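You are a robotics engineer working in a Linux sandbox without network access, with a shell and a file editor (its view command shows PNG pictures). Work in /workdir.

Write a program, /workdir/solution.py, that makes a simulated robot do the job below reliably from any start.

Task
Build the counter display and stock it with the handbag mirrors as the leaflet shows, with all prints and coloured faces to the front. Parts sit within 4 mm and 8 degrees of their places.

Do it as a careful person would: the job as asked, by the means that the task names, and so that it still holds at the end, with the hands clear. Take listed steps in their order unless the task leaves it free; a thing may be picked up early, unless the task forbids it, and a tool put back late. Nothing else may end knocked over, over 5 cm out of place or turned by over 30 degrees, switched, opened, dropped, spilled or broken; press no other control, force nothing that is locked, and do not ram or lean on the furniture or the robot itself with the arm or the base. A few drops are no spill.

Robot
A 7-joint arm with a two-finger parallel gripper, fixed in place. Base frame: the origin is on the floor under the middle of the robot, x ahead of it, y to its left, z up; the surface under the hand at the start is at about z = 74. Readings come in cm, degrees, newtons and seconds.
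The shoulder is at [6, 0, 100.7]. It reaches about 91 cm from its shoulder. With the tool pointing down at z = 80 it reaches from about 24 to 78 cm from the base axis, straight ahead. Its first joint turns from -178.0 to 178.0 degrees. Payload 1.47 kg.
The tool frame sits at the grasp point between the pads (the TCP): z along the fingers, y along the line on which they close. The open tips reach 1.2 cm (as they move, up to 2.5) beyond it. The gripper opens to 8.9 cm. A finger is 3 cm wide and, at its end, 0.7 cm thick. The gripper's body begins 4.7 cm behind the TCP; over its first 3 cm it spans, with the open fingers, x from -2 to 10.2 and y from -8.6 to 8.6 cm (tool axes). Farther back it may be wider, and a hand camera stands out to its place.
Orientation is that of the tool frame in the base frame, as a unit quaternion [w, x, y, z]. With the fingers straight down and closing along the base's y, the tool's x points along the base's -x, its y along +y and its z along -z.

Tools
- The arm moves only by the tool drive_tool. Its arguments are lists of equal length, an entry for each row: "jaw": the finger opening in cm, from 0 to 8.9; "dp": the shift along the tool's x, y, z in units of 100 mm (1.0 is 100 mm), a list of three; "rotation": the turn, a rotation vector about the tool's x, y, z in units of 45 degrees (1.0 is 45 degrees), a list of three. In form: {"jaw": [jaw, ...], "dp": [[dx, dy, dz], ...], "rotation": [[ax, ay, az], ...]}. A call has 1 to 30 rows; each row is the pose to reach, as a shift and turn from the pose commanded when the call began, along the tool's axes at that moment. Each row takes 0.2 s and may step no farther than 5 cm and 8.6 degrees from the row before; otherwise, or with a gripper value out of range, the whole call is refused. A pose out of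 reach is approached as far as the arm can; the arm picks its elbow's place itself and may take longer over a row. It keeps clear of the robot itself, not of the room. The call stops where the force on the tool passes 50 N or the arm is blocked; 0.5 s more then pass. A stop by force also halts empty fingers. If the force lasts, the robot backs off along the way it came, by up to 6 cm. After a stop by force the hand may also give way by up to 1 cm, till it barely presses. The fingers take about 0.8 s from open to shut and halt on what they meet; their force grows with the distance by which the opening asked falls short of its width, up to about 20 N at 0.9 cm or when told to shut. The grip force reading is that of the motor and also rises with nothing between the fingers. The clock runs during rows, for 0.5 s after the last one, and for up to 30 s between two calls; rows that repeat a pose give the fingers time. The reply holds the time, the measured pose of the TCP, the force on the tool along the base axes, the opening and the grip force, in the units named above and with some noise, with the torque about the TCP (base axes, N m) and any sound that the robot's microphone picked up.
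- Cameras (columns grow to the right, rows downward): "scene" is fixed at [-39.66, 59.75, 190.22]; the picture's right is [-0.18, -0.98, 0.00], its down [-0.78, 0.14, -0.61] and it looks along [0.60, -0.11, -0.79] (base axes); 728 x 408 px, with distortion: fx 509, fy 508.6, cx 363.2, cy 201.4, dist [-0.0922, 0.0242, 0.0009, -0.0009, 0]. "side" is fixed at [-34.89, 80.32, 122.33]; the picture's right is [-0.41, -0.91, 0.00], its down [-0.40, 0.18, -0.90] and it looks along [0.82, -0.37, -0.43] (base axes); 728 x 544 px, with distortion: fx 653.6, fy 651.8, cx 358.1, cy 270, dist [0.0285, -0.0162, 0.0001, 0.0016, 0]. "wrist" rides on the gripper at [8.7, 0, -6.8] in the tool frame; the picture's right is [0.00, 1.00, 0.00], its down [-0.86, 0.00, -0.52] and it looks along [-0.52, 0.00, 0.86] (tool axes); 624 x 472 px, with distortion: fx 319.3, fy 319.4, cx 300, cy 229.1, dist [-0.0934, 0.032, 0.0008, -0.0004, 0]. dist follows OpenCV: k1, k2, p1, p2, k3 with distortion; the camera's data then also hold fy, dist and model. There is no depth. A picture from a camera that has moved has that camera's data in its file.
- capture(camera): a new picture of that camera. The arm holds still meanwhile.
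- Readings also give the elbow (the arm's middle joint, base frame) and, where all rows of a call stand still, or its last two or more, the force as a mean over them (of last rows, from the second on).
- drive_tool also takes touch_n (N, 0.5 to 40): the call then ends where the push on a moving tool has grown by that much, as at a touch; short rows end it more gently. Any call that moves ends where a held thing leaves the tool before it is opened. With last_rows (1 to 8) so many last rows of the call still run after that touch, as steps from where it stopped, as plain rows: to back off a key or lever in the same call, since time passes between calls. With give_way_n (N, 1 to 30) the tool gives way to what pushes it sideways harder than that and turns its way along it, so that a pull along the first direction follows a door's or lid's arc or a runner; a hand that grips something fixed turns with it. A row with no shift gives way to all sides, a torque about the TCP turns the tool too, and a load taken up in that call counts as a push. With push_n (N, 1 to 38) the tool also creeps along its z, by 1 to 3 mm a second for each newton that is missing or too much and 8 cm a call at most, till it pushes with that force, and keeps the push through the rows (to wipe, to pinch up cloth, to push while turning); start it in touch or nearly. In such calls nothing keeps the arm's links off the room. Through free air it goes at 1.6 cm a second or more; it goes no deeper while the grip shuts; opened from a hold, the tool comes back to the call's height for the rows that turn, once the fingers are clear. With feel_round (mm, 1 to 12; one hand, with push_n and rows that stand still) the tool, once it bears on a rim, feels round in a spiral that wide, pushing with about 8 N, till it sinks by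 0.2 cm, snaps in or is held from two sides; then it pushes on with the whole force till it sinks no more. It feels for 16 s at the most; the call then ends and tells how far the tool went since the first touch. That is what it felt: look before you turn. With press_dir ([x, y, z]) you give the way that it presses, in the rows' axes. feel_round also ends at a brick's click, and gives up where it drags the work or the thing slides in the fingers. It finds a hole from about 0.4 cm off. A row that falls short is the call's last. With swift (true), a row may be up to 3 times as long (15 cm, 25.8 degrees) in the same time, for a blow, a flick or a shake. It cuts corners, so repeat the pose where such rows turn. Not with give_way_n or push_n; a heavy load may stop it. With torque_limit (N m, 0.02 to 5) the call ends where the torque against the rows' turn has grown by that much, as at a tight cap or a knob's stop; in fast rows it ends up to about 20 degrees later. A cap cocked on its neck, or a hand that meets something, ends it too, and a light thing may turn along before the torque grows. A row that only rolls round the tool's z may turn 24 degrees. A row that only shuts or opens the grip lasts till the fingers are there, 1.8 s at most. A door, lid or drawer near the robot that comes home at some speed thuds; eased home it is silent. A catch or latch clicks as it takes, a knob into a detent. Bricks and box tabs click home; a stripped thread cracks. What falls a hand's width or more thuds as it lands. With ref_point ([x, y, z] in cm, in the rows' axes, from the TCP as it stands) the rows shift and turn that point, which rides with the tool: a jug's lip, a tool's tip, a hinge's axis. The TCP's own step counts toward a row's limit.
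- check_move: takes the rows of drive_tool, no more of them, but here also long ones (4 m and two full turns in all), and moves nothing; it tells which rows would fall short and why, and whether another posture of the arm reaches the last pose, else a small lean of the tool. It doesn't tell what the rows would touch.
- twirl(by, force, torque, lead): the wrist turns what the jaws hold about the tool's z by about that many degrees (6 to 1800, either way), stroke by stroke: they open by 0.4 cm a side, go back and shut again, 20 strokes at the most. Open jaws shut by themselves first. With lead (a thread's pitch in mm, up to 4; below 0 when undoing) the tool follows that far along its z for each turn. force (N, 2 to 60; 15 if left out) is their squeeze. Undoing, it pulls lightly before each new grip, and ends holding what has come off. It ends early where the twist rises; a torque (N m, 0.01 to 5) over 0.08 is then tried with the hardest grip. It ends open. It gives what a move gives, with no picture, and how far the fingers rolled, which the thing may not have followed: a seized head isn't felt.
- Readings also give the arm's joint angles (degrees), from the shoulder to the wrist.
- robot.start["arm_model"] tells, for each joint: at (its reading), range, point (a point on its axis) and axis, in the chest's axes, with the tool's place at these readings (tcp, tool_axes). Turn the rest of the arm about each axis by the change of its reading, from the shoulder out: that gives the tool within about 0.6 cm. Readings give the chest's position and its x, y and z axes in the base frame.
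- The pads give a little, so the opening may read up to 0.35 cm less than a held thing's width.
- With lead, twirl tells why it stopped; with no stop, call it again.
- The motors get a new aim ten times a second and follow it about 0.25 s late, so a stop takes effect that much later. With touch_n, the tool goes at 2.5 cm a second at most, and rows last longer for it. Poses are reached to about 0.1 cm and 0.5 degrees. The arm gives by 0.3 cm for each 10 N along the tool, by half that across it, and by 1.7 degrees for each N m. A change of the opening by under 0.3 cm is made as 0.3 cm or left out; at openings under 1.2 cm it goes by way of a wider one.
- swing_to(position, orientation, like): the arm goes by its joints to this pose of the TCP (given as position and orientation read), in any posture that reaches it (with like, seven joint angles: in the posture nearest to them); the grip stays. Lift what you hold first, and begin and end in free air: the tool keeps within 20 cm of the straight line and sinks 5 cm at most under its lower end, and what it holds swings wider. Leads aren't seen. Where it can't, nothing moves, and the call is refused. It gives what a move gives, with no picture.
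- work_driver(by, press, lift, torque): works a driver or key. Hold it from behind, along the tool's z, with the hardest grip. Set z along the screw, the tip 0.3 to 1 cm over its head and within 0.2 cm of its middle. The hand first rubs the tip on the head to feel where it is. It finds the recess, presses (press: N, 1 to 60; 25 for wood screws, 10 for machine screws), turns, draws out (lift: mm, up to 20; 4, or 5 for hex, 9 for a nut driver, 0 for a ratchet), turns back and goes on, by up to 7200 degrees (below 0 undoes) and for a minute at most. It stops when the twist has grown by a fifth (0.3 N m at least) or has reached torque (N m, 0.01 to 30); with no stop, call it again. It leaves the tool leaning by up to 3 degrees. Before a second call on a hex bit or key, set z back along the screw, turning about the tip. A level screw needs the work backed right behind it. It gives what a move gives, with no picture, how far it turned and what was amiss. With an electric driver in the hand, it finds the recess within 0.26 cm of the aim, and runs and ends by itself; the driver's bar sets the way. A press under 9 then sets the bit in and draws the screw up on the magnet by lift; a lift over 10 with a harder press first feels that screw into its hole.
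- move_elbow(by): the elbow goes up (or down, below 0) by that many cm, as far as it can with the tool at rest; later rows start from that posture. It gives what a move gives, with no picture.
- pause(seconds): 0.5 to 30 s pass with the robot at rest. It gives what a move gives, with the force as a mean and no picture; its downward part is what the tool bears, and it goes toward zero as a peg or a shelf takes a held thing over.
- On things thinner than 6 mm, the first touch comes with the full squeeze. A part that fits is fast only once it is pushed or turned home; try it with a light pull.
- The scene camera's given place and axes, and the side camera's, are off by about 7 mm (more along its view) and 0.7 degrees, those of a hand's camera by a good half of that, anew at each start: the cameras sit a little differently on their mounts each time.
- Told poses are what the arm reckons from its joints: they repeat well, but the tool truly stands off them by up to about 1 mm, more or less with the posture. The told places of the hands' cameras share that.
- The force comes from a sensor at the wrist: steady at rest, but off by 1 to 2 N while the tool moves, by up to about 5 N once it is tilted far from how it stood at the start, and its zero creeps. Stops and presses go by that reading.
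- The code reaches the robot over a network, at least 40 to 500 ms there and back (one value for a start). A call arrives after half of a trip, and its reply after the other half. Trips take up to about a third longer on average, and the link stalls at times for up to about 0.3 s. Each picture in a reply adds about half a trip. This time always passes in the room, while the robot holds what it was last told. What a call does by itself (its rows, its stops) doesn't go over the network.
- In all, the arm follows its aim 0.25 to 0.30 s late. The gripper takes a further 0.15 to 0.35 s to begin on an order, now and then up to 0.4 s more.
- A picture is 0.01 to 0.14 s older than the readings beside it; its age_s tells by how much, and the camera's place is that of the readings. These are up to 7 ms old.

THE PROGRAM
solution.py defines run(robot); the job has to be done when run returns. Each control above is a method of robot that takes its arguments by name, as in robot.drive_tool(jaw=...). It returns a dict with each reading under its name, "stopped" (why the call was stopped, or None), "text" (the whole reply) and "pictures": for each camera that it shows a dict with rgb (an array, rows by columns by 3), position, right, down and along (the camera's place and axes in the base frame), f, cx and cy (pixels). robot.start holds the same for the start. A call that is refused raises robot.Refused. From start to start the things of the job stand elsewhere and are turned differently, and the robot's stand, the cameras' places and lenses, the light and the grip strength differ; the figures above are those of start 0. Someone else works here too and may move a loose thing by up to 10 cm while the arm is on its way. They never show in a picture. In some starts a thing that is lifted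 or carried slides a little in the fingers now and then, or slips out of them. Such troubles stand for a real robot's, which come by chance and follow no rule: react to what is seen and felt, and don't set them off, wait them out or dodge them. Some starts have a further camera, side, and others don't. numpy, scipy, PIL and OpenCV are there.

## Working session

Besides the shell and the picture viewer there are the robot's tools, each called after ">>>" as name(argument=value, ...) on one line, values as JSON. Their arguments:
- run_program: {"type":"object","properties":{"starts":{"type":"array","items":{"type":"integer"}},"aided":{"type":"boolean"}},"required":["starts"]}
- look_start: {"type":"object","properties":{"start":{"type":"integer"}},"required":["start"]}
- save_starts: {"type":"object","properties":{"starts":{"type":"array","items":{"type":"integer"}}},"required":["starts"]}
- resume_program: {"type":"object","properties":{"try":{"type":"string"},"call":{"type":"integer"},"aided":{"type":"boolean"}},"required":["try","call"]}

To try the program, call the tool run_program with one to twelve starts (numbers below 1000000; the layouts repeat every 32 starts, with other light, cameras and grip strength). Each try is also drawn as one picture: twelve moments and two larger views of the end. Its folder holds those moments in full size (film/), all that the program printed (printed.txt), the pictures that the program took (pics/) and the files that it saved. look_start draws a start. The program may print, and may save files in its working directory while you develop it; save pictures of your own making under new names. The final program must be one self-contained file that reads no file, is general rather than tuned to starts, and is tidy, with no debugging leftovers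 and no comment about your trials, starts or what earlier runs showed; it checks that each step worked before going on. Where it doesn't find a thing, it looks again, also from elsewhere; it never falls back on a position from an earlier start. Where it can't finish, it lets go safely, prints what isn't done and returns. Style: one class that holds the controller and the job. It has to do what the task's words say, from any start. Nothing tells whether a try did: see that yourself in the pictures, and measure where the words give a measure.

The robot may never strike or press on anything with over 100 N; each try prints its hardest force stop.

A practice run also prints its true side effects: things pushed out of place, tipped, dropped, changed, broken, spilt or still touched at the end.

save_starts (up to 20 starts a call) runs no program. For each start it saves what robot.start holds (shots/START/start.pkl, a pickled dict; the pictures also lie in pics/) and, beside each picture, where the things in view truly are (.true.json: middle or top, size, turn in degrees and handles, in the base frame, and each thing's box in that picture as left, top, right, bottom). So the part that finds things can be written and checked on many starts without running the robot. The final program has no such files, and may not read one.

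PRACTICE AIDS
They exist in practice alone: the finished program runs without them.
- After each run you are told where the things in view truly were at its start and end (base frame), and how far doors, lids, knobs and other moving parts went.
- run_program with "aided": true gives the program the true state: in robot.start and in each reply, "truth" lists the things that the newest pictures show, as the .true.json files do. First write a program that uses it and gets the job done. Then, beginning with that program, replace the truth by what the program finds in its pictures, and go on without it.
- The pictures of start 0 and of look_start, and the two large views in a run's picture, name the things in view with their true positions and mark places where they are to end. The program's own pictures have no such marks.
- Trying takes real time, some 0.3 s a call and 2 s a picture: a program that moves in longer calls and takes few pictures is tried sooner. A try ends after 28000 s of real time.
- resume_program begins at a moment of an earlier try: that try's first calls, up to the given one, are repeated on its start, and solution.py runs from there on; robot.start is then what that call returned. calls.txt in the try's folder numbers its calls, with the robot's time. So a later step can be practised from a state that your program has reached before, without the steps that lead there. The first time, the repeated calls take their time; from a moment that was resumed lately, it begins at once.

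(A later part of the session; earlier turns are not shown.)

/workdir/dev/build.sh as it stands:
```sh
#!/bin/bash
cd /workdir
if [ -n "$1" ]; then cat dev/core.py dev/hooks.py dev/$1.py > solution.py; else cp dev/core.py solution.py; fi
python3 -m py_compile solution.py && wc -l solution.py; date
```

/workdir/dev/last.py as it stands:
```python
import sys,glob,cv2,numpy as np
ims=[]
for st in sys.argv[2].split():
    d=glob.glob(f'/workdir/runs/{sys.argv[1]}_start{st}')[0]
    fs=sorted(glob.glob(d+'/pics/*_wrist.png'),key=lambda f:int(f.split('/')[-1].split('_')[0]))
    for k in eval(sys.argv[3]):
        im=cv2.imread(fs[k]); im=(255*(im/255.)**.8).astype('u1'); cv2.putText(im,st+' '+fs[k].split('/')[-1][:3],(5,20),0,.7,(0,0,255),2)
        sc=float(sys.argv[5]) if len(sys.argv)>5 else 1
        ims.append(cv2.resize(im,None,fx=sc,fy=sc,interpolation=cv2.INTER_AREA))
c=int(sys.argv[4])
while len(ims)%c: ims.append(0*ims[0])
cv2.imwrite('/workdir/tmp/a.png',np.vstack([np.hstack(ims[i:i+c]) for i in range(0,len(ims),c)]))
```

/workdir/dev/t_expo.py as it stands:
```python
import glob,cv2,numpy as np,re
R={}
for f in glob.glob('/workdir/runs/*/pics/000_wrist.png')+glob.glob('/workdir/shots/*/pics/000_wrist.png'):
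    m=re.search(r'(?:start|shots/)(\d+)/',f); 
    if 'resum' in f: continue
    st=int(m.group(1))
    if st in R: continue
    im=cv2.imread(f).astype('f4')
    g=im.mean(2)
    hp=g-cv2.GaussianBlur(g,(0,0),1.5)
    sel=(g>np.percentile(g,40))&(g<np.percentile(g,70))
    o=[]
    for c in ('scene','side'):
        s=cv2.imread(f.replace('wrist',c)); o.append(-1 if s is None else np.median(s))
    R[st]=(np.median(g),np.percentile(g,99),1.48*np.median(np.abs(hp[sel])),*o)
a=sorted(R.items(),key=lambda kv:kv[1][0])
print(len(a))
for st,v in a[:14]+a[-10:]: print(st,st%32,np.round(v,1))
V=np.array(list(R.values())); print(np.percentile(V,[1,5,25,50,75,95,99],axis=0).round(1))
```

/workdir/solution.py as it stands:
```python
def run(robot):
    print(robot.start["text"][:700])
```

```bash
cd /workdir; sed -n '1,137p;215,350p' runs/051_start300/calls.txt | awk '{printf "%s:%.1f:%s ", $1,$2-p,substr($4,1,2); p=$2}'
```

```text
1:2.0:dr 2:2.5:sw 3:2.6:sw 4:1.3:dr 5:0.4:ca 6:3.2:dr 7:0.3:ca 8:2.1:sw 9:1.4:dr 10:0.4:ca 11:3.1:dr 12:0.4:ca 13:2.1:sw 14:1.3:dr 15:0.4:ca 16:3.1:dr 17:0.5:ca 18:19.8:sw 19:2.1:sw 20:2.1:dr 21:0.4:ca 22:2.4:sw 23:1.3:dr 24:0.5:ca 25:3.5:sw 26:1.4:dr 27:0.4:ca 28:2.1:sw 29:1.3:dr 30:0.4:ca 31:4.8:sw 32:1.3:dr 33:0.5:ca 34:2.1:dr 35:0.5:ca 36:4.0:sw 37:3.8:sw 38:1.3:dr 39:0.4:ca 40:2.8:dr 41:2.0:dr 42:1.9:sw 43:2.1:dr 44:0.4:ca 45:1.7:dr 46:3.3:dr 47:0.4:ca 48:1.7:dr 49:1.5:dr 50:2.1:dr 51:0.4:ca 52:2.4:dr 53:3.1:sw 54:1.4:dr 55:0.3:ca 56:1.8:dr 57:2.4:dr 58:0.3:ca 59:1.8:dr 60:4.9:dr 61:1.7:dr 62:2.3:dr 63:0.4:ca 64:1.8:dr 65:2.4:dr 66:3.3:sw 67:2.1:dr 68:0.4:ca 69:1.8:dr 70:3.3:dr 71:0.4:ca 72:1.7:dr 73:2.0:dr 74:2.2:dr 75:0.4:ca 76:2.9:dr 77:2.3:sw 78:2.2:sw 79:1.3:dr 80:0.5:ca 81:1.8:dr 82:2.3:dr 83:0.5:ca 84:1.8:dr 85:4.5:dr 86:1.5:dr 87:2.3:dr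 88:0.4:ca 89:2.8:dr 90:1.4:dr 91:2.4:sw 92:1.8:dr 93:0.4:ca 94:1.6:dr 95:3.3:dr 96:0.4:ca 97:1.7:dr 98:2.1:dr 99:2.1:dr 100:0.4:ca 101:2.8:dr 102:4.2:sw 103:1.8:dr 104:0.3:ca 105:1.8:dr 106:2.5:dr 107:0.4:ca 108:1.7:dr 109:4.5:dr 110:1.7:dr 111:2.4:dr 112:0.4:ca 113:2.1:dr 114:1.8:dr 115:2.0:sw 116:1.9:dr 117:0.5:ca 118:1.7:dr 119:3.1:dr 120:0.6:ca 121:1.7:dr 122:1.8:dr 123:2.1:dr 124:0.4:ca 125:2.8:dr 126:2.7:sw 127:2.2:dr 128:0.4:ca 129:1.8:dr 130:2.4:dr 131:0.4:ca 132:1.8:dr 133:4.5:dr 134:1.6:dr 135:2.3:dr 136:0.4:ca 137:1.9:dr 215:171.3:dr 216:0.4:ca 217:1.9:dr 218:2.3:dr 219:0.5:ca 220:1.8:dr 221:5.2:dr 222:1.5:dr 223:2.4:dr 224:0.3:ca 225:1.9:dr 226:2.0:dr 227:4.9:sw 228:1.9:dr 229:0.4:ca 230:1.7:dr 231:3.2:dr 232:0.3:ca 233:1.8:dr 234:1.5:dr 235:2.3:dr 236:0.4:ca 237:2.5:dr 238:2.0:dr 239:4.2:sw 240:3.9:sw 241:2.1:dr 242:0.4:ca 243:2.0:dr 244:2.3:dr 245:0.4:ca 246:1.8:dr 247:1.4:dr 248:5.4:dr 249:1.5:dr 250:2.5:dr 251:0.4:ca 252:2.4:dr 253:2.1:dr 254:3.5:sw 255:3.5:sw 256:1.4:dr 257:0.4:ca 258:1.7:dr 259:3.4:dr 260:0.4:ca 261:1.7:dr 262:1.6:dr 263:2.1:dr 264:0.4:ca 265:3.5:dr 266:4.2:sw 267:2.3:dr 268:0.4:ca 269:1.8:dr 270:2.3:dr 271:0.4:ca 272:1.8:dr 273:2.9:dr 274:1.5:dr 275:0.4:ca 276:1.8:dr 277:1.5:dr 278:2.3:dr 279:1.6:dr 280:0.3:ca 281:1.8:dr 282:2.9:dr 283:1.5:dr 284:0.4:ca 285:1.8:dr 286:4.4:dr 287:1.6:dr 288:2.4:dr 289:0.4:ca 290:2.4:dr 291:2.4:dr 292:4.0:sw 293:2.4:dr 294:0.4:ca 295:1.7:dr 296:3.4:dr 297:0.3:ca 298:1.8:dr 299:1.7:dr 300:2.9:dr 301:0.5:ca 302:2.5:dr 303:3.6:sw 304:1.4:dr 305:0.5:ca 306:1.7:dr 307:2.3:dr 308:0.4:ca 309:1.8:dr 310:7.0:dr 311:3.7:dr 312:1.5:dr 313:2.5:dr 314:0.4:ca 315:3.3:sw 316:1.4:dr 317:0.3:ca 318:2.8:sw 319:1.3:dr 320:0.4:ca 321:2.8:sw 322:1.3:dr 323:0.4:ca 324:3.0:sw 325:1.3:dr 326:0.4:ca 327:4.3:dr 328:3.9:sw 329:3.9:sw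 330:1.8:dr 331:0.4:ca 332:1.7:dr 333:3.4:dr 334:0.4:ca 335:1.8:dr 336:2.0:dr 337:2.2:dr 338:0.3:ca 339:3.6:dr 340:3.0:sw 341:2.9:dr 342:0.5:ca 343:2.0:dr 344:2.3:dr 345:0.4:ca 346:1.8:dr 347:5.3:dr 348:1.5:dr 349:2.4:dr 350:0.3:ca 
```

>>> resume_program(try="051_start300", call=148)

```text
start 300: the program ran to its end; ended at 280 s after 0 calls; force stops 1, the hardest at 50 N; side effects: cd step0 is still touched; picture: runs/056_start300/film.png
truly, at the start (base frame, cm): display base middle [48.5, 2.2, 75.0], turned 163.0 degrees; stepped side middle [62.1, 30.6, 80.4], turned -82.0 degrees; sign post middle [60.4, 35.9, 84.3], turned 98.0 degrees; stepped side middle [62.9, 25.6, 80.4], turned -82.0 degrees; sign post middle [64.7, 39.8, 84.3], turned 98.0 degrees; slotted step middle [30.7, -33.5, 74.9], turned -89.0 degrees; slotted step middle [40.5, -31.0, 74.9], turned -89.0 degrees; slotted step middle [46.8, -29.3, 74.9], turned -90.0 degrees; header sign middle [58.7, -32.6, 77.2], turned -93.0 degrees; price ticket middle [54.0, -32.4, 76.5], turned -93.0 degrees; handbag mirror middle [36.4, 38.3, 77.6], turned -98.0 degrees; handbag mirror middle [40.6, 37.7, 77.6], turned -98.0 degrees; handbag mirror middle [44.7, 37.1, 77.6], turned -98.0 degrees; handbag mirror middle [39.5, 30.3, 77.6], turned -98.0 degrees; handbag mirror middle [43.7, 29.6, 77.6], turned -98.0 degrees; handbag mirror middle [35.3, 30.9, 77.6], turned -98.0 degrees
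truly, at the end (base frame, cm): display base middle [48.5, 2.2, 75.0], turned 163.0 degrees; stepped side middle [37.8, 5.5, 80.1], turned 163.0 degrees; sign post middle [60.4, 35.9, 84.3], turned 98.0 degrees; stepped side middle [59.2, -1.1, 80.1], turned 163.0 degrees; sign post middle [64.7, 39.8, 84.3], turned 98.0 degrees; slotted step middle [31.8, -33.7, 74.9], turned -96.0 degrees; slotted step middle [49.8, 6.1, 79.0], turned 163.0 degrees; slotted step middle [48.6, 2.2, 82.0], turned -17.0 degrees; header sign middle [58.7, -32.6, 77.2], turned -93.0 degrees; price ticket middle [54.0, -32.4, 76.5], turned -93.0 degrees; handbag mirror middle [36.4, 38.3, 77.6], turned -98.0 degrees; handbag mirror middle [40.6, 37.7, 77.6], turned -98.0 degrees; handbag mirror middle [44.7, 37.1, 77.6], turned -98.0 degrees; handbag mirror middle [39.5, 30.3, 77.6], turned -98.0 degrees; handbag mirror middle [43.7, 29.6, 77.6], turned -98.0 degrees; handbag mirror middle [35.3, 30.9, 77.6], turned -98.0 degrees
t: 279.4
position: [30.79, -33.51, 78.15]
orientation: [-0.001, 0.712, -0.702, 0.001]
ft_force: [0.3, -0.2, 0.9]
moment: [0.0, 0.01, 0.0]
finger_gap: 0.0
grip_force: 22.5
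joint angles: [-53.0, 10.0, -0.5, 140.1, 0.5, 29.9, 35.3]
elbow: [12.09, -8.21, 128.6]
joints allow a turn about the tool's z of: [150.0, -220.0]
chest position: [-0.01, -0.01, 100.71]
chest axes: [[1.0, 0.0, 0.0], [0.0, 1.0, 0.0], [0.0, 0.0, 1.0]]
stops so far: 1, the hardest at 50 N
stopped in row 2: the force on the tool changed by as much as was asked; the commanded pose now lies on the row's line, as far along as the tool got
```

>>> resume_program(try="051_start300", call=146)

```text
start 300: the program ran to its end; ended at 278 s after 0 calls; force stops 1, the hardest at 50 N; side effects: cd step0 is still touched; picture: runs/057_start300/film.png
truly, at the start (base frame, cm): display base middle [48.5, 2.2, 75.0], turned 163.0 degrees; stepped side middle [62.1, 30.6, 80.4], turned -82.0 degrees; sign post middle [60.4, 35.9, 84.3], turned 98.0 degrees; stepped side middle [62.9, 25.6, 80.4], turned -82.0 degrees; sign post middle [64.7, 39.8, 84.3], turned 98.0 degrees; slotted step middle [30.7, -33.5, 74.9], turned -89.0 degrees; slotted step middle [40.5, -31.0, 74.9], turned -89.0 degrees; slotted step middle [46.8, -29.3, 74.9], turned -90.0 degrees; header sign middle [58.7, -32.6, 77.2], turned -93.0 degrees; price ticket middle [54.0, -32.4, 76.5], turned -93.0 degrees; handbag mirror middle [36.4, 38.3, 77.6], turned -98.0 degrees; handbag mirror middle [40.6, 37.7, 77.6], turned -98.0 degrees; handbag mirror middle [44.7, 37.1, 77.6], turned -98.0 degrees; handbag mirror middle [39.5, 30.3, 77.6], turned -98.0 degrees; handbag mirror middle [43.7, 29.6, 77.6], turned -98.0 degrees; handbag mirror middle [35.3, 30.9, 77.6], turned -98.0 degrees
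truly, at the end (base frame, cm): display base middle [48.5, 2.2, 75.0], turned 163.0 degrees; stepped side middle [37.8, 5.5, 80.1], turned 163.0 degrees; sign post middle [60.4, 35.9, 84.3], turned 98.0 degrees; stepped side middle [59.2, -1.1, 80.1], turned 163.0 degrees; sign post middle [64.7, 39.8, 84.3], turned 98.0 degrees; slotted step middle [30.8, -33.5, 74.9], turned -89.0 degrees; slotted step middle [49.8, 6.1, 79.0], turned 163.0 degrees; slotted step middle [48.6, 2.2, 82.0], turned -17.0 degrees; header sign middle [58.7, -32.6, 77.2], turned -93.0 degrees; price ticket middle [54.0, -32.4, 76.5], turned -93.0 degrees; handbag mirror middle [36.4, 38.3, 77.6], turned -98.0 degrees; handbag mirror middle [40.6, 37.7, 77.6], turned -98.0 degrees; handbag mirror middle [44.7, 37.1, 77.6], turned -98.0 degrees; handbag mirror middle [39.5, 30.3, 77.6], turned -98.0 degrees; handbag mirror middle [43.7, 29.6, 77.6], turned -98.0 degrees; handbag mirror middle [35.3, 30.9, 77.6], turned -98.0 degrees
t: 277.5
position: [30.71, -33.44, 78.0]
orientation: [-0.002, 0.712, -0.702, 0.001]
ft_force: [0.1, -0.1, 1.0]
moment: [0.04, 0.0, 0.0]
finger_gap: 3.63
grip_force: 0.0
joint angles: [-53.2, 10.1, -0.4, 140.3, 0.6, 29.6, 35.1]
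elbow: [12.09, -8.31, 128.6]
joints allow a turn about the tool's z of: [150.0, -220.0]
chest position: [-0.01, 0.0, 100.71]
chest axes: [[1.0, 0.0, 0.0], [0.0, 1.0, -0.0001], [0.0, 0.0001, 1.0]]
stops so far: 1, the hardest at 50 N
stopped in row 4: the force on the tool passed its limit at 50 N (the readings are from after the stop); the commanded pose is now the measured one
```

```bash
cd /workdir && python3 dev/last.py 051 "300" "[36,37,38,39,40,41]" 3 0.65
```

```text
(no output)
```

View /workdir/tmp/a.png

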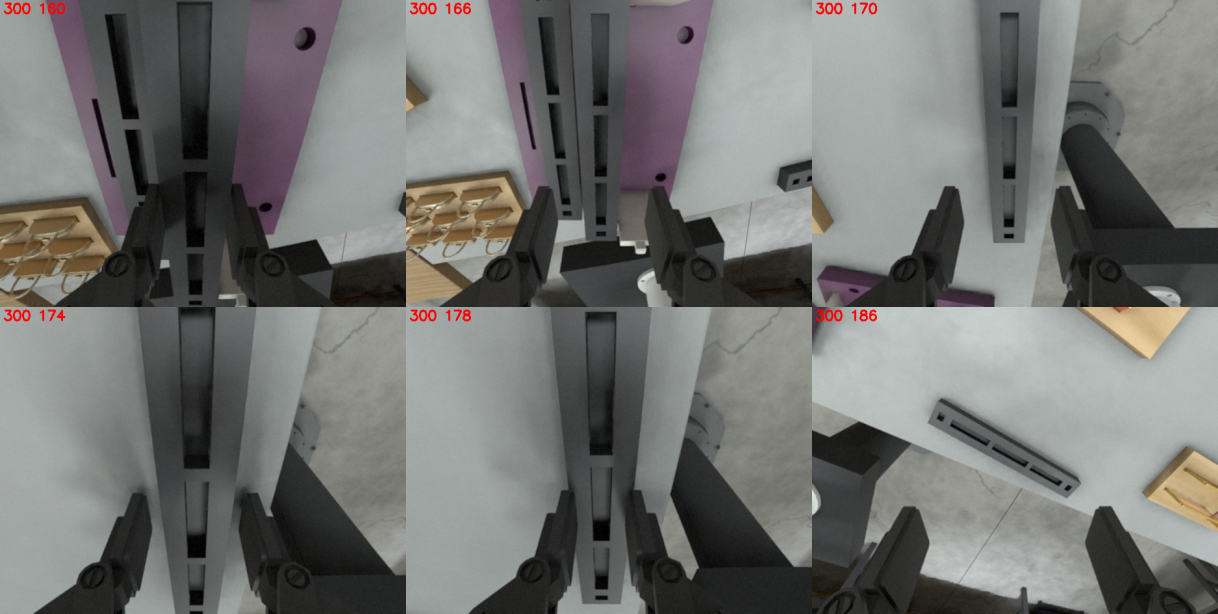

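```bash
cd /workdir && dev/build.sh exp8
```

```text
1967 solution.py
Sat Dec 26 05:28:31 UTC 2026
```

>>> save_starts(starts=[2020,2021,2022,2023,2024,2025,2026,2027,2028,2029,2030,2031,2032,2033,2034,2035,2036,2037,2038,2039])

```text
shots/2020: start.pkl, pics/000_scene.true.json, pics/000_wrist.true.json, pics/000_side.true.json
shots/2021: start.pkl, pics/000_scene.true.json, pics/000_wrist.true.json, pics/000_side.true.json
shots/2022: start.pkl, pics/000_scene.true.json, pics/000_wrist.true.json, pics/000_side.true.json
shots/2023: start.pkl, pics/000_scene.true.json, pics/000_wrist.true.json, pics/000_side.true.json
shots/2024: start.pkl, pics/000_scene.true.json, pics/000_wrist.true.json, pics/000_side.true.json
shots/2025: start.pkl, pics/000_scene.true.json, pics/000_wrist.true.json, pics/000_side.true.json
shots/2026: start.pkl, pics/000_scene.true.json, pics/000_wrist.true.json, pics/000_side.true.json
shots/2027: start.pkl, pics/000_scene.true.json, pics/000_wrist.true.json, pics/000_side.true.json
shots/2028: start.pkl, pics/000_scene.true.json, pics/000_wrist.true.json, pics/000_side.true.json
shots/2029: start.pkl, pics/000_scene.true.json, pics/000_wrist.true.json, pics/000_side.true.json
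shots/2030: start.pkl, pics/000_scene.true.json, pics/000_wrist.true.json, pics/000_side.true.json
shots/2031: start.pkl, pics/000_scene.true.json, pics/000_wrist.true.json, pics/000_side.true.json
shots/2032: start.pkl, pics/000_scene.true.json, pics/000_wrist.true.json, pics/000_side.true.json
shots/2033: start.pkl, pics/000_scene.true.json, pics/000_wrist.true.json, pics/000_side.true.json
shots/2034: start.pkl, pics/000_scene.true.json, pics/000_wrist.true.json, pics/000_side.true.json
shots/2035: start.pkl, pics/000_scene.true.json, pics/000_wrist.true.json, pics/000_side.true.json
shots/2036: start.pkl, pics/000_scene.true.json, pics/000_wrist.true.json, pics/000_side.true.json
shots/2037: start.pkl, pics/000_scene.true.json, pics/000_wrist.true.json, pics/000_side.true.json
shots/2038: start.pkl, pics/000_scene.true.json, pics/000_wrist.true.json, pics/000_side.true.json
shots/2039: start.pkl, pics/000_scene.true.json, pics/000_wrist.true.json, pics/000_side.true.json
```

>>> save_starts(starts=[2040,2041,2042,2043,2044,2045,2046,2047,2048,2049,2050,2051,2052,2053,2054,2055,2056,2057,2058,2059])

```text
shots/2040: start.pkl, pics/000_scene.true.json, pics/000_wrist.true.json, pics/000_side.true.json
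shots/2041: start.pkl, pics/000_scene.true.json, pics/000_wrist.true.json, pics/000_side.true.json
shots/2042: start.pkl, pics/000_scene.true.json, pics/000_wrist.true.json, pics/000_side.true.json
shots/2043: start.pkl, pics/000_scene.true.json, pics/000_wrist.true.json, pics/000_side.true.json
shots/2044: start.pkl, pics/000_scene.true.json, pics/000_wrist.true.json, pics/000_side.true.json
shots/2045: start.pkl, pics/000_scene.true.json, pics/000_wrist.true.json, pics/000_side.true.json
shots/2046: start.pkl, pics/000_scene.true.json, pics/000_wrist.true.json, pics/000_side.true.json
shots/2047: start.pkl, pics/000_scene.true.json, pics/000_wrist.true.json, pics/000_side.true.json
shots/2048: start.pkl, pics/000_scene.true.json, pics/000_wrist.true.json, pics/000_side.true.json
shots/2049: start.pkl, pics/000_scene.true.json, pics/000_wrist.true.json, pics/000_side.true.json
shots/2050: start.pkl, pics/000_scene.true.json, pics/000_wrist.true.json, pics/000_side.true.json
shots/2051: start.pkl, pics/000_scene.true.json, pics/000_wrist.true.json, pics/000_side.true.json
shots/2052: start.pkl, pics/000_scene.true.json, pics/000_wrist.true.json, pics/000_side.true.json
shots/2053: start.pkl, pics/000_scene.true.json, pics/000_wrist.true.json, pics/000_side.true.json
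shots/2054: start.pkl, pics/000_scene.true.json, pics/000_wrist.true.json, pics/000_side.true.json
shots/2055: start.pkl, pics/000_scene.true.json, pics/000_wrist.true.json, pics/000_side.true.json
shots/2056: start.pkl, pics/000_scene.true.json, pics/000_wrist.true.json, pics/000_side.true.json
shots/2057: start.pkl, pics/000_scene.true.json, pics/000_wrist.true.json, pics/000_side.true.json
shots/2058: start.pkl, pics/000_scene.true.json, pics/000_wrist.true.json, pics/000_side.true.json
shots/2059: start.pkl, pics/000_scene.true.json, pics/000_wrist.true.json, pics/000_side.true.json
```

>>> save_starts(starts=[2060,2061,2062,2063,2064,2065,2066,2067,2068,2069,2070,2071,2072,2073,2074,2075,2076,2077,2078,2079])

```text
shots/2060: start.pkl, pics/000_scene.true.json, pics/000_wrist.true.json, pics/000_side.true.json
shots/2061: start.pkl, pics/000_scene.true.json, pics/000_wrist.true.json, pics/000_side.true.json
shots/2062: start.pkl, pics/000_scene.true.json, pics/000_wrist.true.json, pics/000_side.true.json
shots/2063: start.pkl, pics/000_scene.true.json, pics/000_wrist.true.json, pics/000_side.true.json
shots/2064: start.pkl, pics/000_scene.true.json, pics/000_wrist.true.json, pics/000_side.true.json
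shots/2065: start.pkl, pics/000_scene.true.json, pics/000_wrist.true.json, pics/000_side.true.json
shots/2066: start.pkl, pics/000_scene.true.json, pics/000_wrist.true.json, pics/000_side.true.json
shots/2067: start.pkl, pics/000_scene.true.json, pics/000_wrist.true.json, pics/000_side.true.json
shots/2068: start.pkl, pics/000_scene.true.json, pics/000_wrist.true.json, pics/000_side.true.json
shots/2069: start.pkl, pics/000_scene.true.json, pics/000_wrist.true.json, pics/000_side.true.json
shots/2070: start.pkl, pics/000_scene.true.json, pics/000_wrist.true.json, pics/000_side.true.json
shots/2071: start.pkl, pics/000_scene.true.json, pics/000_wrist.true.json, pics/000_side.true.json
shots/2072: start.pkl, pics/000_scene.true.json, pics/000_wrist.true.json, pics/000_side.true.json
shots/2073: start.pkl, pics/000_scene.true.json, pics/000_wrist.true.json, pics/000_side.true.json
shots/2074: start.pkl, pics/000_scene.true.json, pics/000_wrist.true.json, pics/000_side.true.json
shots/2075: start.pkl, pics/000_scene.true.json, pics/000_wrist.true.json, pics/000_side.true.json
shots/2076: start.pkl, pics/000_scene.true.json, pics/000_wrist.true.json, pics/000_side.true.json
shots/2077: start.pkl, pics/000_scene.true.json, pics/000_wrist.true.json, pics/000_side.true.json
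shots/2078: start.pkl, pics/000_scene.true.json, pics/000_wrist.true.json, pics/000_side.true.json
shots/2079: start.pkl, pics/000_scene.true.json, pics/000_wrist.true.json, pics/000_side.true.json
```

>>> save_starts(starts=[2080,2081,2082,2083,2084,2085,2086,2087,2088,2089,2090,2091,2092,2093,2094,2095,2096,2097,2098,2099])

```text
shots/2080: start.pkl, pics/000_scene.true.json, pics/000_wrist.true.json, pics/000_side.true.json
shots/2081: start.pkl, pics/000_scene.true.json, pics/000_wrist.true.json, pics/000_side.true.json
shots/2082: start.pkl, pics/000_scene.true.json, pics/000_wrist.true.json, pics/000_side.true.json
shots/2083: start.pkl, pics/000_scene.true.json, pics/000_wrist.true.json, pics/000_side.true.json
shots/2084: start.pkl, pics/000_scene.true.json, pics/000_wrist.true.json, pics/000_side.true.json
shots/2085: start.pkl, pics/000_scene.true.json, pics/000_wrist.true.json, pics/000_side.true.json
shots/2086: start.pkl, pics/000_scene.true.json, pics/000_wrist.true.json, pics/000_side.true.json
shots/2087: start.pkl, pics/000_scene.true.json, pics/000_wrist.true.json, pics/000_side.true.json
shots/2088: start.pkl, pics/000_scene.true.json, pics/000_wrist.true.json, pics/000_side.true.json
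shots/2089: start.pkl, pics/000_scene.true.json, pics/000_wrist.true.json, pics/000_side.true.json
shots/2090: start.pkl, pics/000_scene.true.json, pics/000_wrist.true.json, pics/000_side.true.json
shots/2091: start.pkl, pics/000_scene.true.json, pics/000_wrist.true.json, pics/000_side.true.json
shots/2092: start.pkl, pics/000_scene.true.json, pics/000_wrist.true.json, pics/000_side.true.json
shots/2093: start.pkl, pics/000_scene.true.json, pics/000_wrist.true.json, pics/000_side.true.json
shots/2094: start.pkl, pics/000_scene.true.json, pics/000_wrist.true.json, pics/000_side.true.json
shots/2095: start.pkl, pics/000_scene.true.json, pics/000_wrist.true.json, pics/000_side.true.json
shots/2096: start.pkl, pics/000_scene.true.json, pics/000_wrist.true.json, pics/000_side.true.json
shots/2097: start.pkl, pics/000_scene.true.json, pics/000_wrist.true.json, pics/000_side.true.json
shots/2098: start.pkl, pics/000_scene.true.json, pics/000_wrist.true.json, pics/000_side.true.json
shots/2099: start.pkl, pics/000_scene.true.json, pics/000_wrist.true.json, pics/000_side.true.json
```

>>> save_starts(starts=[2100,2101,2102,2103,2104,2105,2106,2107,2108,2109,2110,2111,2112,2113,2114,2115,2116,2117,2118,2119])

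```text
shots/2100: start.pkl, pics/000_scene.true.json, pics/000_wrist.true.json, pics/000_side.true.json
shots/2101: start.pkl, pics/000_scene.true.json, pics/000_wrist.true.json, pics/000_side.true.json
shots/2102: start.pkl, pics/000_scene.true.json, pics/000_wrist.true.json, pics/000_side.true.json
shots/2103: start.pkl, pics/000_scene.true.json, pics/000_wrist.true.json, pics/000_side.true.json
shots/2104: start.pkl, pics/000_scene.true.json, pics/000_wrist.true.json, pics/000_side.true.json
shots/2105: start.pkl, pics/000_scene.true.json, pics/000_wrist.true.json, pics/000_side.true.json
shots/2106: start.pkl, pics/000_scene.true.json, pics/000_wrist.true.json, pics/000_side.true.json
shots/2107: start.pkl, pics/000_scene.true.json, pics/000_wrist.true.json, pics/000_side.true.json
shots/2108: start.pkl, pics/000_scene.true.json, pics/000_wrist.true.json, pics/000_side.true.json
shots/2109: start.pkl, pics/000_scene.true.json, pics/000_wrist.true.json, pics/000_side.true.json
shots/2110: start.pkl, pics/000_scene.true.json, pics/000_wrist.true.json, pics/000_side.true.json
shots/2111: start.pkl, pics/000_scene.true.json, pics/000_wrist.true.json, pics/000_side.true.json
shots/2112: start.pkl, pics/000_scene.true.json, pics/000_wrist.true.json, pics/000_side.true.json
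shots/2113: start.pkl, pics/000_scene.true.json, pics/000_wrist.true.json, pics/000_side.true.json
shots/2114: start.pkl, pics/000_scene.true.json, pics/000_wrist.true.json, pics/000_side.true.json
shots/2115: start.pkl, pics/000_scene.true.json, pics/000_wrist.true.json, pics/000_side.true.json
shots/2116: start.pkl, pics/000_scene.true.json, pics/000_wrist.true.json, pics/000_side.true.json
shots/2117: start.pkl, pics/000_scene.true.json, pics/000_wrist.true.json, pics/000_side.true.json
shots/2118: start.pkl, pics/000_scene.true.json, pics/000_wrist.true.json, pics/000_side.true.json
shots/2119: start.pkl, pics/000_scene.true.json, pics/000_wrist.true.json, pics/000_side.true.json
```

>>> save_starts(starts=[2120,2121,2122,2123,2124,2125,2126,2127,2128,2129,2130,2131,2132,2133,2134,2135,2136,2137,2138,2139])

```text
shots/2120: start.pkl, pics/000_scene.true.json, pics/000_wrist.true.json, pics/000_side.true.json
shots/2121: start.pkl, pics/000_scene.true.json, pics/000_wrist.true.json, pics/000_side.true.json
shots/2122: start.pkl, pics/000_scene.true.json, pics/000_wrist.true.json, pics/000_side.true.json
shots/2123: start.pkl, pics/000_scene.true.json, pics/000_wrist.true.json, pics/000_side.true.json
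shots/2124: start.pkl, pics/000_scene.true.json, pics/000_wrist.true.json, pics/000_side.true.json
shots/2125: start.pkl, pics/000_scene.true.json, pics/000_wrist.true.json, pics/000_side.true.json
shots/2126: start.pkl, pics/000_scene.true.json, pics/000_wrist.true.json, pics/000_side.true.json
shots/2127: start.pkl, pics/000_scene.true.json, pics/000_wrist.true.json, pics/000_side.true.json
shots/2128: start.pkl, pics/000_scene.true.json, pics/000_wrist.true.json, pics/000_side.true.json
shots/2129: start.pkl, pics/000_scene.true.json, pics/000_wrist.true.json, pics/000_side.true.json
shots/2130: start.pkl, pics/000_scene.true.json, pics/000_wrist.true.json, pics/000_side.true.json
shots/2131: start.pkl, pics/000_scene.true.json, pics/000_wrist.true.json, pics/000_side.true.json
shots/2132: start.pkl, pics/000_scene.true.json, pics/000_wrist.true.json, pics/000_side.true.json
shots/2133: start.pkl, pics/000_scene.true.json, pics/000_wrist.true.json, pics/000_side.true.json
shots/2134: start.pkl, pics/000_scene.true.json, pics/000_wrist.true.json, pics/000_side.true.json
shots/2135: start.pkl, pics/000_scene.true.json, pics/000_wrist.true.json, pics/000_side.true.json
shots/2136: start.pkl, pics/000_scene.true.json, pics/000_wrist.true.json, pics/000_side.true.json
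shots/2137: start.pkl, pics/000_scene.true.json, pics/000_wrist.true.json, pics/000_side.true.json
shots/2138: start.pkl, pics/000_scene.true.json, pics/000_wrist.true.json, pics/000_side.true.json
shots/2139: start.pkl, pics/000_scene.true.json, pics/000_wrist.true.json, pics/000_side.true.json
```

>>> save_starts(starts=[2140,2141,2142,2143,2144,2145,2146,2147,2148,2149,2150,2151,2152,2153,2154,2155,2156,2157,2158,2159])

```text
shots/2140: start.pkl, pics/000_scene.true.json, pics/000_wrist.true.json, pics/000_side.true.json
shots/2141: start.pkl, pics/000_scene.true.json, pics/000_wrist.true.json, pics/000_side.true.json
shots/2142: start.pkl, pics/000_scene.true.json, pics/000_wrist.true.json, pics/000_side.true.json
shots/2143: start.pkl, pics/000_scene.true.json, pics/000_wrist.true.json, pics/000_side.true.json
shots/2144: start.pkl, pics/000_scene.true.json, pics/000_wrist.true.json, pics/000_side.true.json
shots/2145: start.pkl, pics/000_scene.true.json, pics/000_wrist.true.json, pics/000_side.true.json
shots/2146: start.pkl, pics/000_scene.true.json, pics/000_wrist.true.json, pics/000_side.true.json
shots/2147: start.pkl, pics/000_scene.true.json, pics/000_wrist.true.json, pics/000_side.true.json
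shots/2148: start.pkl, pics/000_scene.true.json, pics/000_wrist.true.json, pics/000_side.true.json
shots/2149: start.pkl, pics/000_scene.true.json, pics/000_wrist.true.json, pics/000_side.true.json
shots/2150: start.pkl, pics/000_scene.true.json, pics/000_wrist.true.json, pics/000_side.true.json
shots/2151: start.pkl, pics/000_scene.true.json, pics/000_wrist.true.json, pics/000_side.true.json
shots/2152: start.pkl, pics/000_scene.true.json, pics/000_wrist.true.json, pics/000_side.true.json
shots/2153: start.pkl, pics/000_scene.true.json, pics/000_wrist.true.json, pics/000_side.true.json
shots/2154: start.pkl, pics/000_scene.true.json, pics/000_wrist.true.json, pics/000_side.true.json
shots/2155: start.pkl, pics/000_scene.true.json, pics/000_wrist.true.json, pics/000_side.true.json
shots/2156: start.pkl, pics/000_scene.true.json, pics/000_wrist.true.json, pics/000_side.true.json
shots/2157: start.pkl, pics/000_scene.true.json, pics/000_wrist.true.json, pics/000_side.true.json
shots/2158: start.pkl, pics/000_scene.true.json, pics/000_wrist.true.json, pics/000_side.true.json
shots/2159: start.pkl, pics/000_scene.true.json, pics/000_wrist.true.json, pics/000_side.true.json
```

```bash
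cd /workdir; sed -i 's/a\[:14\]+a\[-10:\]/a[:6]+a[-6:]/' dev/t_expo.py; python3 dev/t_expo.py; df -h /workdir | tail -1
```

```text
365
299 11 [ 46.3  80.    1.3 161.  149. ]
2035 19 [ 84.7 192.3   2.9 136.  142. ]
2048 0 [ 91.7 175.3   2.4 150.  145. ]
1057 1 [ 94.  187.3   2.3 128.  141. ]
1043 19 [ 94.3 193.    1.9 145.  124. ]
193 1 [ 95.  217.    1.7 137.  132. ]
2109 29 [168.3 254.7   1.5 144.  133. ]
1012 20 [170.  248.7   2.2 151.  148. ]
2036 20 [171.  255.    1.4 145.  156. ]
1237 21 [172.7 253.    1.6 151.  164. ]
2093 13 [182.7 255.    1.6 140.  139. ]
181 21 [250.7 255.    1.  135.  141. ]
[[ 94.2 168.7   0.9 114.6 115.6]
 [101.9 185.2   1.1 126.  125. ]
 [121.3 208.3   1.4 137.  139. ]
 [132.7 222.7   1.7 146.  148. ]
 [142.3 236.3   2.2 155.  156. ]
 [159.  251.6   2.7 167.8 170. ]
 [170.4 255.    2.9 177.7 183.4]]
/dev/vda        252G   29G   53G  35% /
```

```bash
cd /workdir && for s in 299 300; do grep "fit step+\|fit base+\|locate" runs/053_start$s/log.txt | awk '$1=="fit"{a[$2]=a[$2]" "$(NF-11)} END{for(k in a)print k,a[k]}' | cut -c1-200; done; grep -n "fit step" runs/053_start299/log.txt | awk '{for(i=1;i<=NF;i++) if($i=="share" && $(i+1)<0.62) print}' | cut -c1-150; python3 dev/st.py 53 | cut -c1-260
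```

```text
base+18  share share
base+0  share share share share share share
base+1  share share share
base+2  share share share
base+10  share share share
base+3  share share share
base+11  share share share
base+4  share share share
base+12  share share share
base+5  share share share share
base+13  share share share
base+6  share share share
step+0  share share share share share share share share share share share share share share share share share share share share share share share share share share share share share share share share 
base+14  share share share
step+1  share share share share share share
base+7  share share share
base+15  share share share
step+2  share share share share share share
base+8  share share share
base+16  share share share
base+9  share share share share
base+17  share share share
base+18  share share
base+0  share share share share share share
base+1  share share share share share share
base+2  share share share
base+10  share share share
base+3  share share share
base+11  share share share
base+4  share share share
base+12  share share share
base+5  share share share
base+13  share share share
base+6  share share share
step+0  share share share share share share share share share share share share share share share share share share share share share share share share share share share share share share share share 
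base+14  share share share
step+1  share share share share share share
base+7  share share share share share share
base+15  share share share
step+2  share share share share share share
base+8  share share share
base+16  share share share
base+9  share share share share
base+17  share share share
106:   fit step*+0 v[27] share 0.61 n 161 d [-0.01, -0.0, -0.01, -0.01, -0.09, -0.0] 0.1s
107:   fit step*+0 v[27] share 0.61 n 161 d [-0.0, -0.0, -0.61, -0.01, -0.11, -0.0] 0.0s
112:   fit step*+0 v[28] share 0.33 n 164 d [-0.0, -0.04, 0.01, 0.12, 0.08, -0.01] 0.1s
119:   fit step*+0 v[29] share 0.32 n 164 d [0.0, 0.02, 0.01, -0.07, 0.06, 0.06] 0.1s
150:   fit step*+0 v[35] share 0.60 n 164 d [0.01, 0.0, 0.02, -0.02, 0.05, 0.16] 0.1s
151:   fit step*+0 v[35] share 0.61 n 164 d [0.0, 0.0, -0.55, -0.15, -0.04, 0.15] 0.1s
181:   fit step*+0 v[41] share 0.54 n 164 d [-0.01, 0.0, -0.0, -0.0, -0.13, 0.14] 0.1s
182:   fit step*+0 v[41] share 0.55 n 164 d [-0.01, 0.0, -0.59, -0.03, -0.18, 0.14] 0.1s
183:   fit step*+0 v[41] share 0.56 n 166 d [-0.06, 0.01, 0.03, -0.21, -0.25, 0.12] 0.1s
445:   fit step+2 v[88] share 0.60 n 363 d [0.01, -0.0, 0.0, 0.2, 0.09, 0.05] 0.1s
539:   fit step+2 v[106] share 0.54 n 342 d [0.0, 0.02, 0.0, 0.33, -0.13, -0.08] 0.1s
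631:   fit step+2 v[123] share 0.60 n 442 d [-0.0, 0.01, 0.01, 0.07, -0.01, -0.01] 0.0s
637:   fit step+2 v[124] share 0.53 n 363 d [-0.01, 0.01, -0.0, 0.1, -0.05, -0.02] 0.1s
655:   fit step+0 v[126, 127, 128, 129] share 0.51 n 602 d [0.0, -0.01, -0.01, -0.04, 0.11, -0.05] 0.1s
656:   fit step+0 v[126, 127, 128, 129] share 0.53 n 577 d [0.01, -0.05, -0.06, -1.43, 0.05, -0.03] 0.2s
657:   fit step+0 v[126, 127, 128, 129] share 0.56 n 581 d [-0.01, -0.0, -0.01, -0.01, 0.06, 0.18] 0.2s
658:   fit step+0 v[126, 127, 128, 129] share 0.56 n 580 d [-0.01, -0.0, -0.03, -0.13, 0.11, 0.17] 0.2s
## 053_start299
## 053_start300
   rigsid >seat c1 w0.8g1 [4 tries]
   pritic >seat c2 w0.4g0 [4 tries]
```

```bash
cd /workdir && dev/build.sh && cmp solution.py dev/core.py && cp dev/core.py dev/core_058.py && awk 'length>120' solution.py | wc -l
```

```text
1874 solution.py
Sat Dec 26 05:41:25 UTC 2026
0
```

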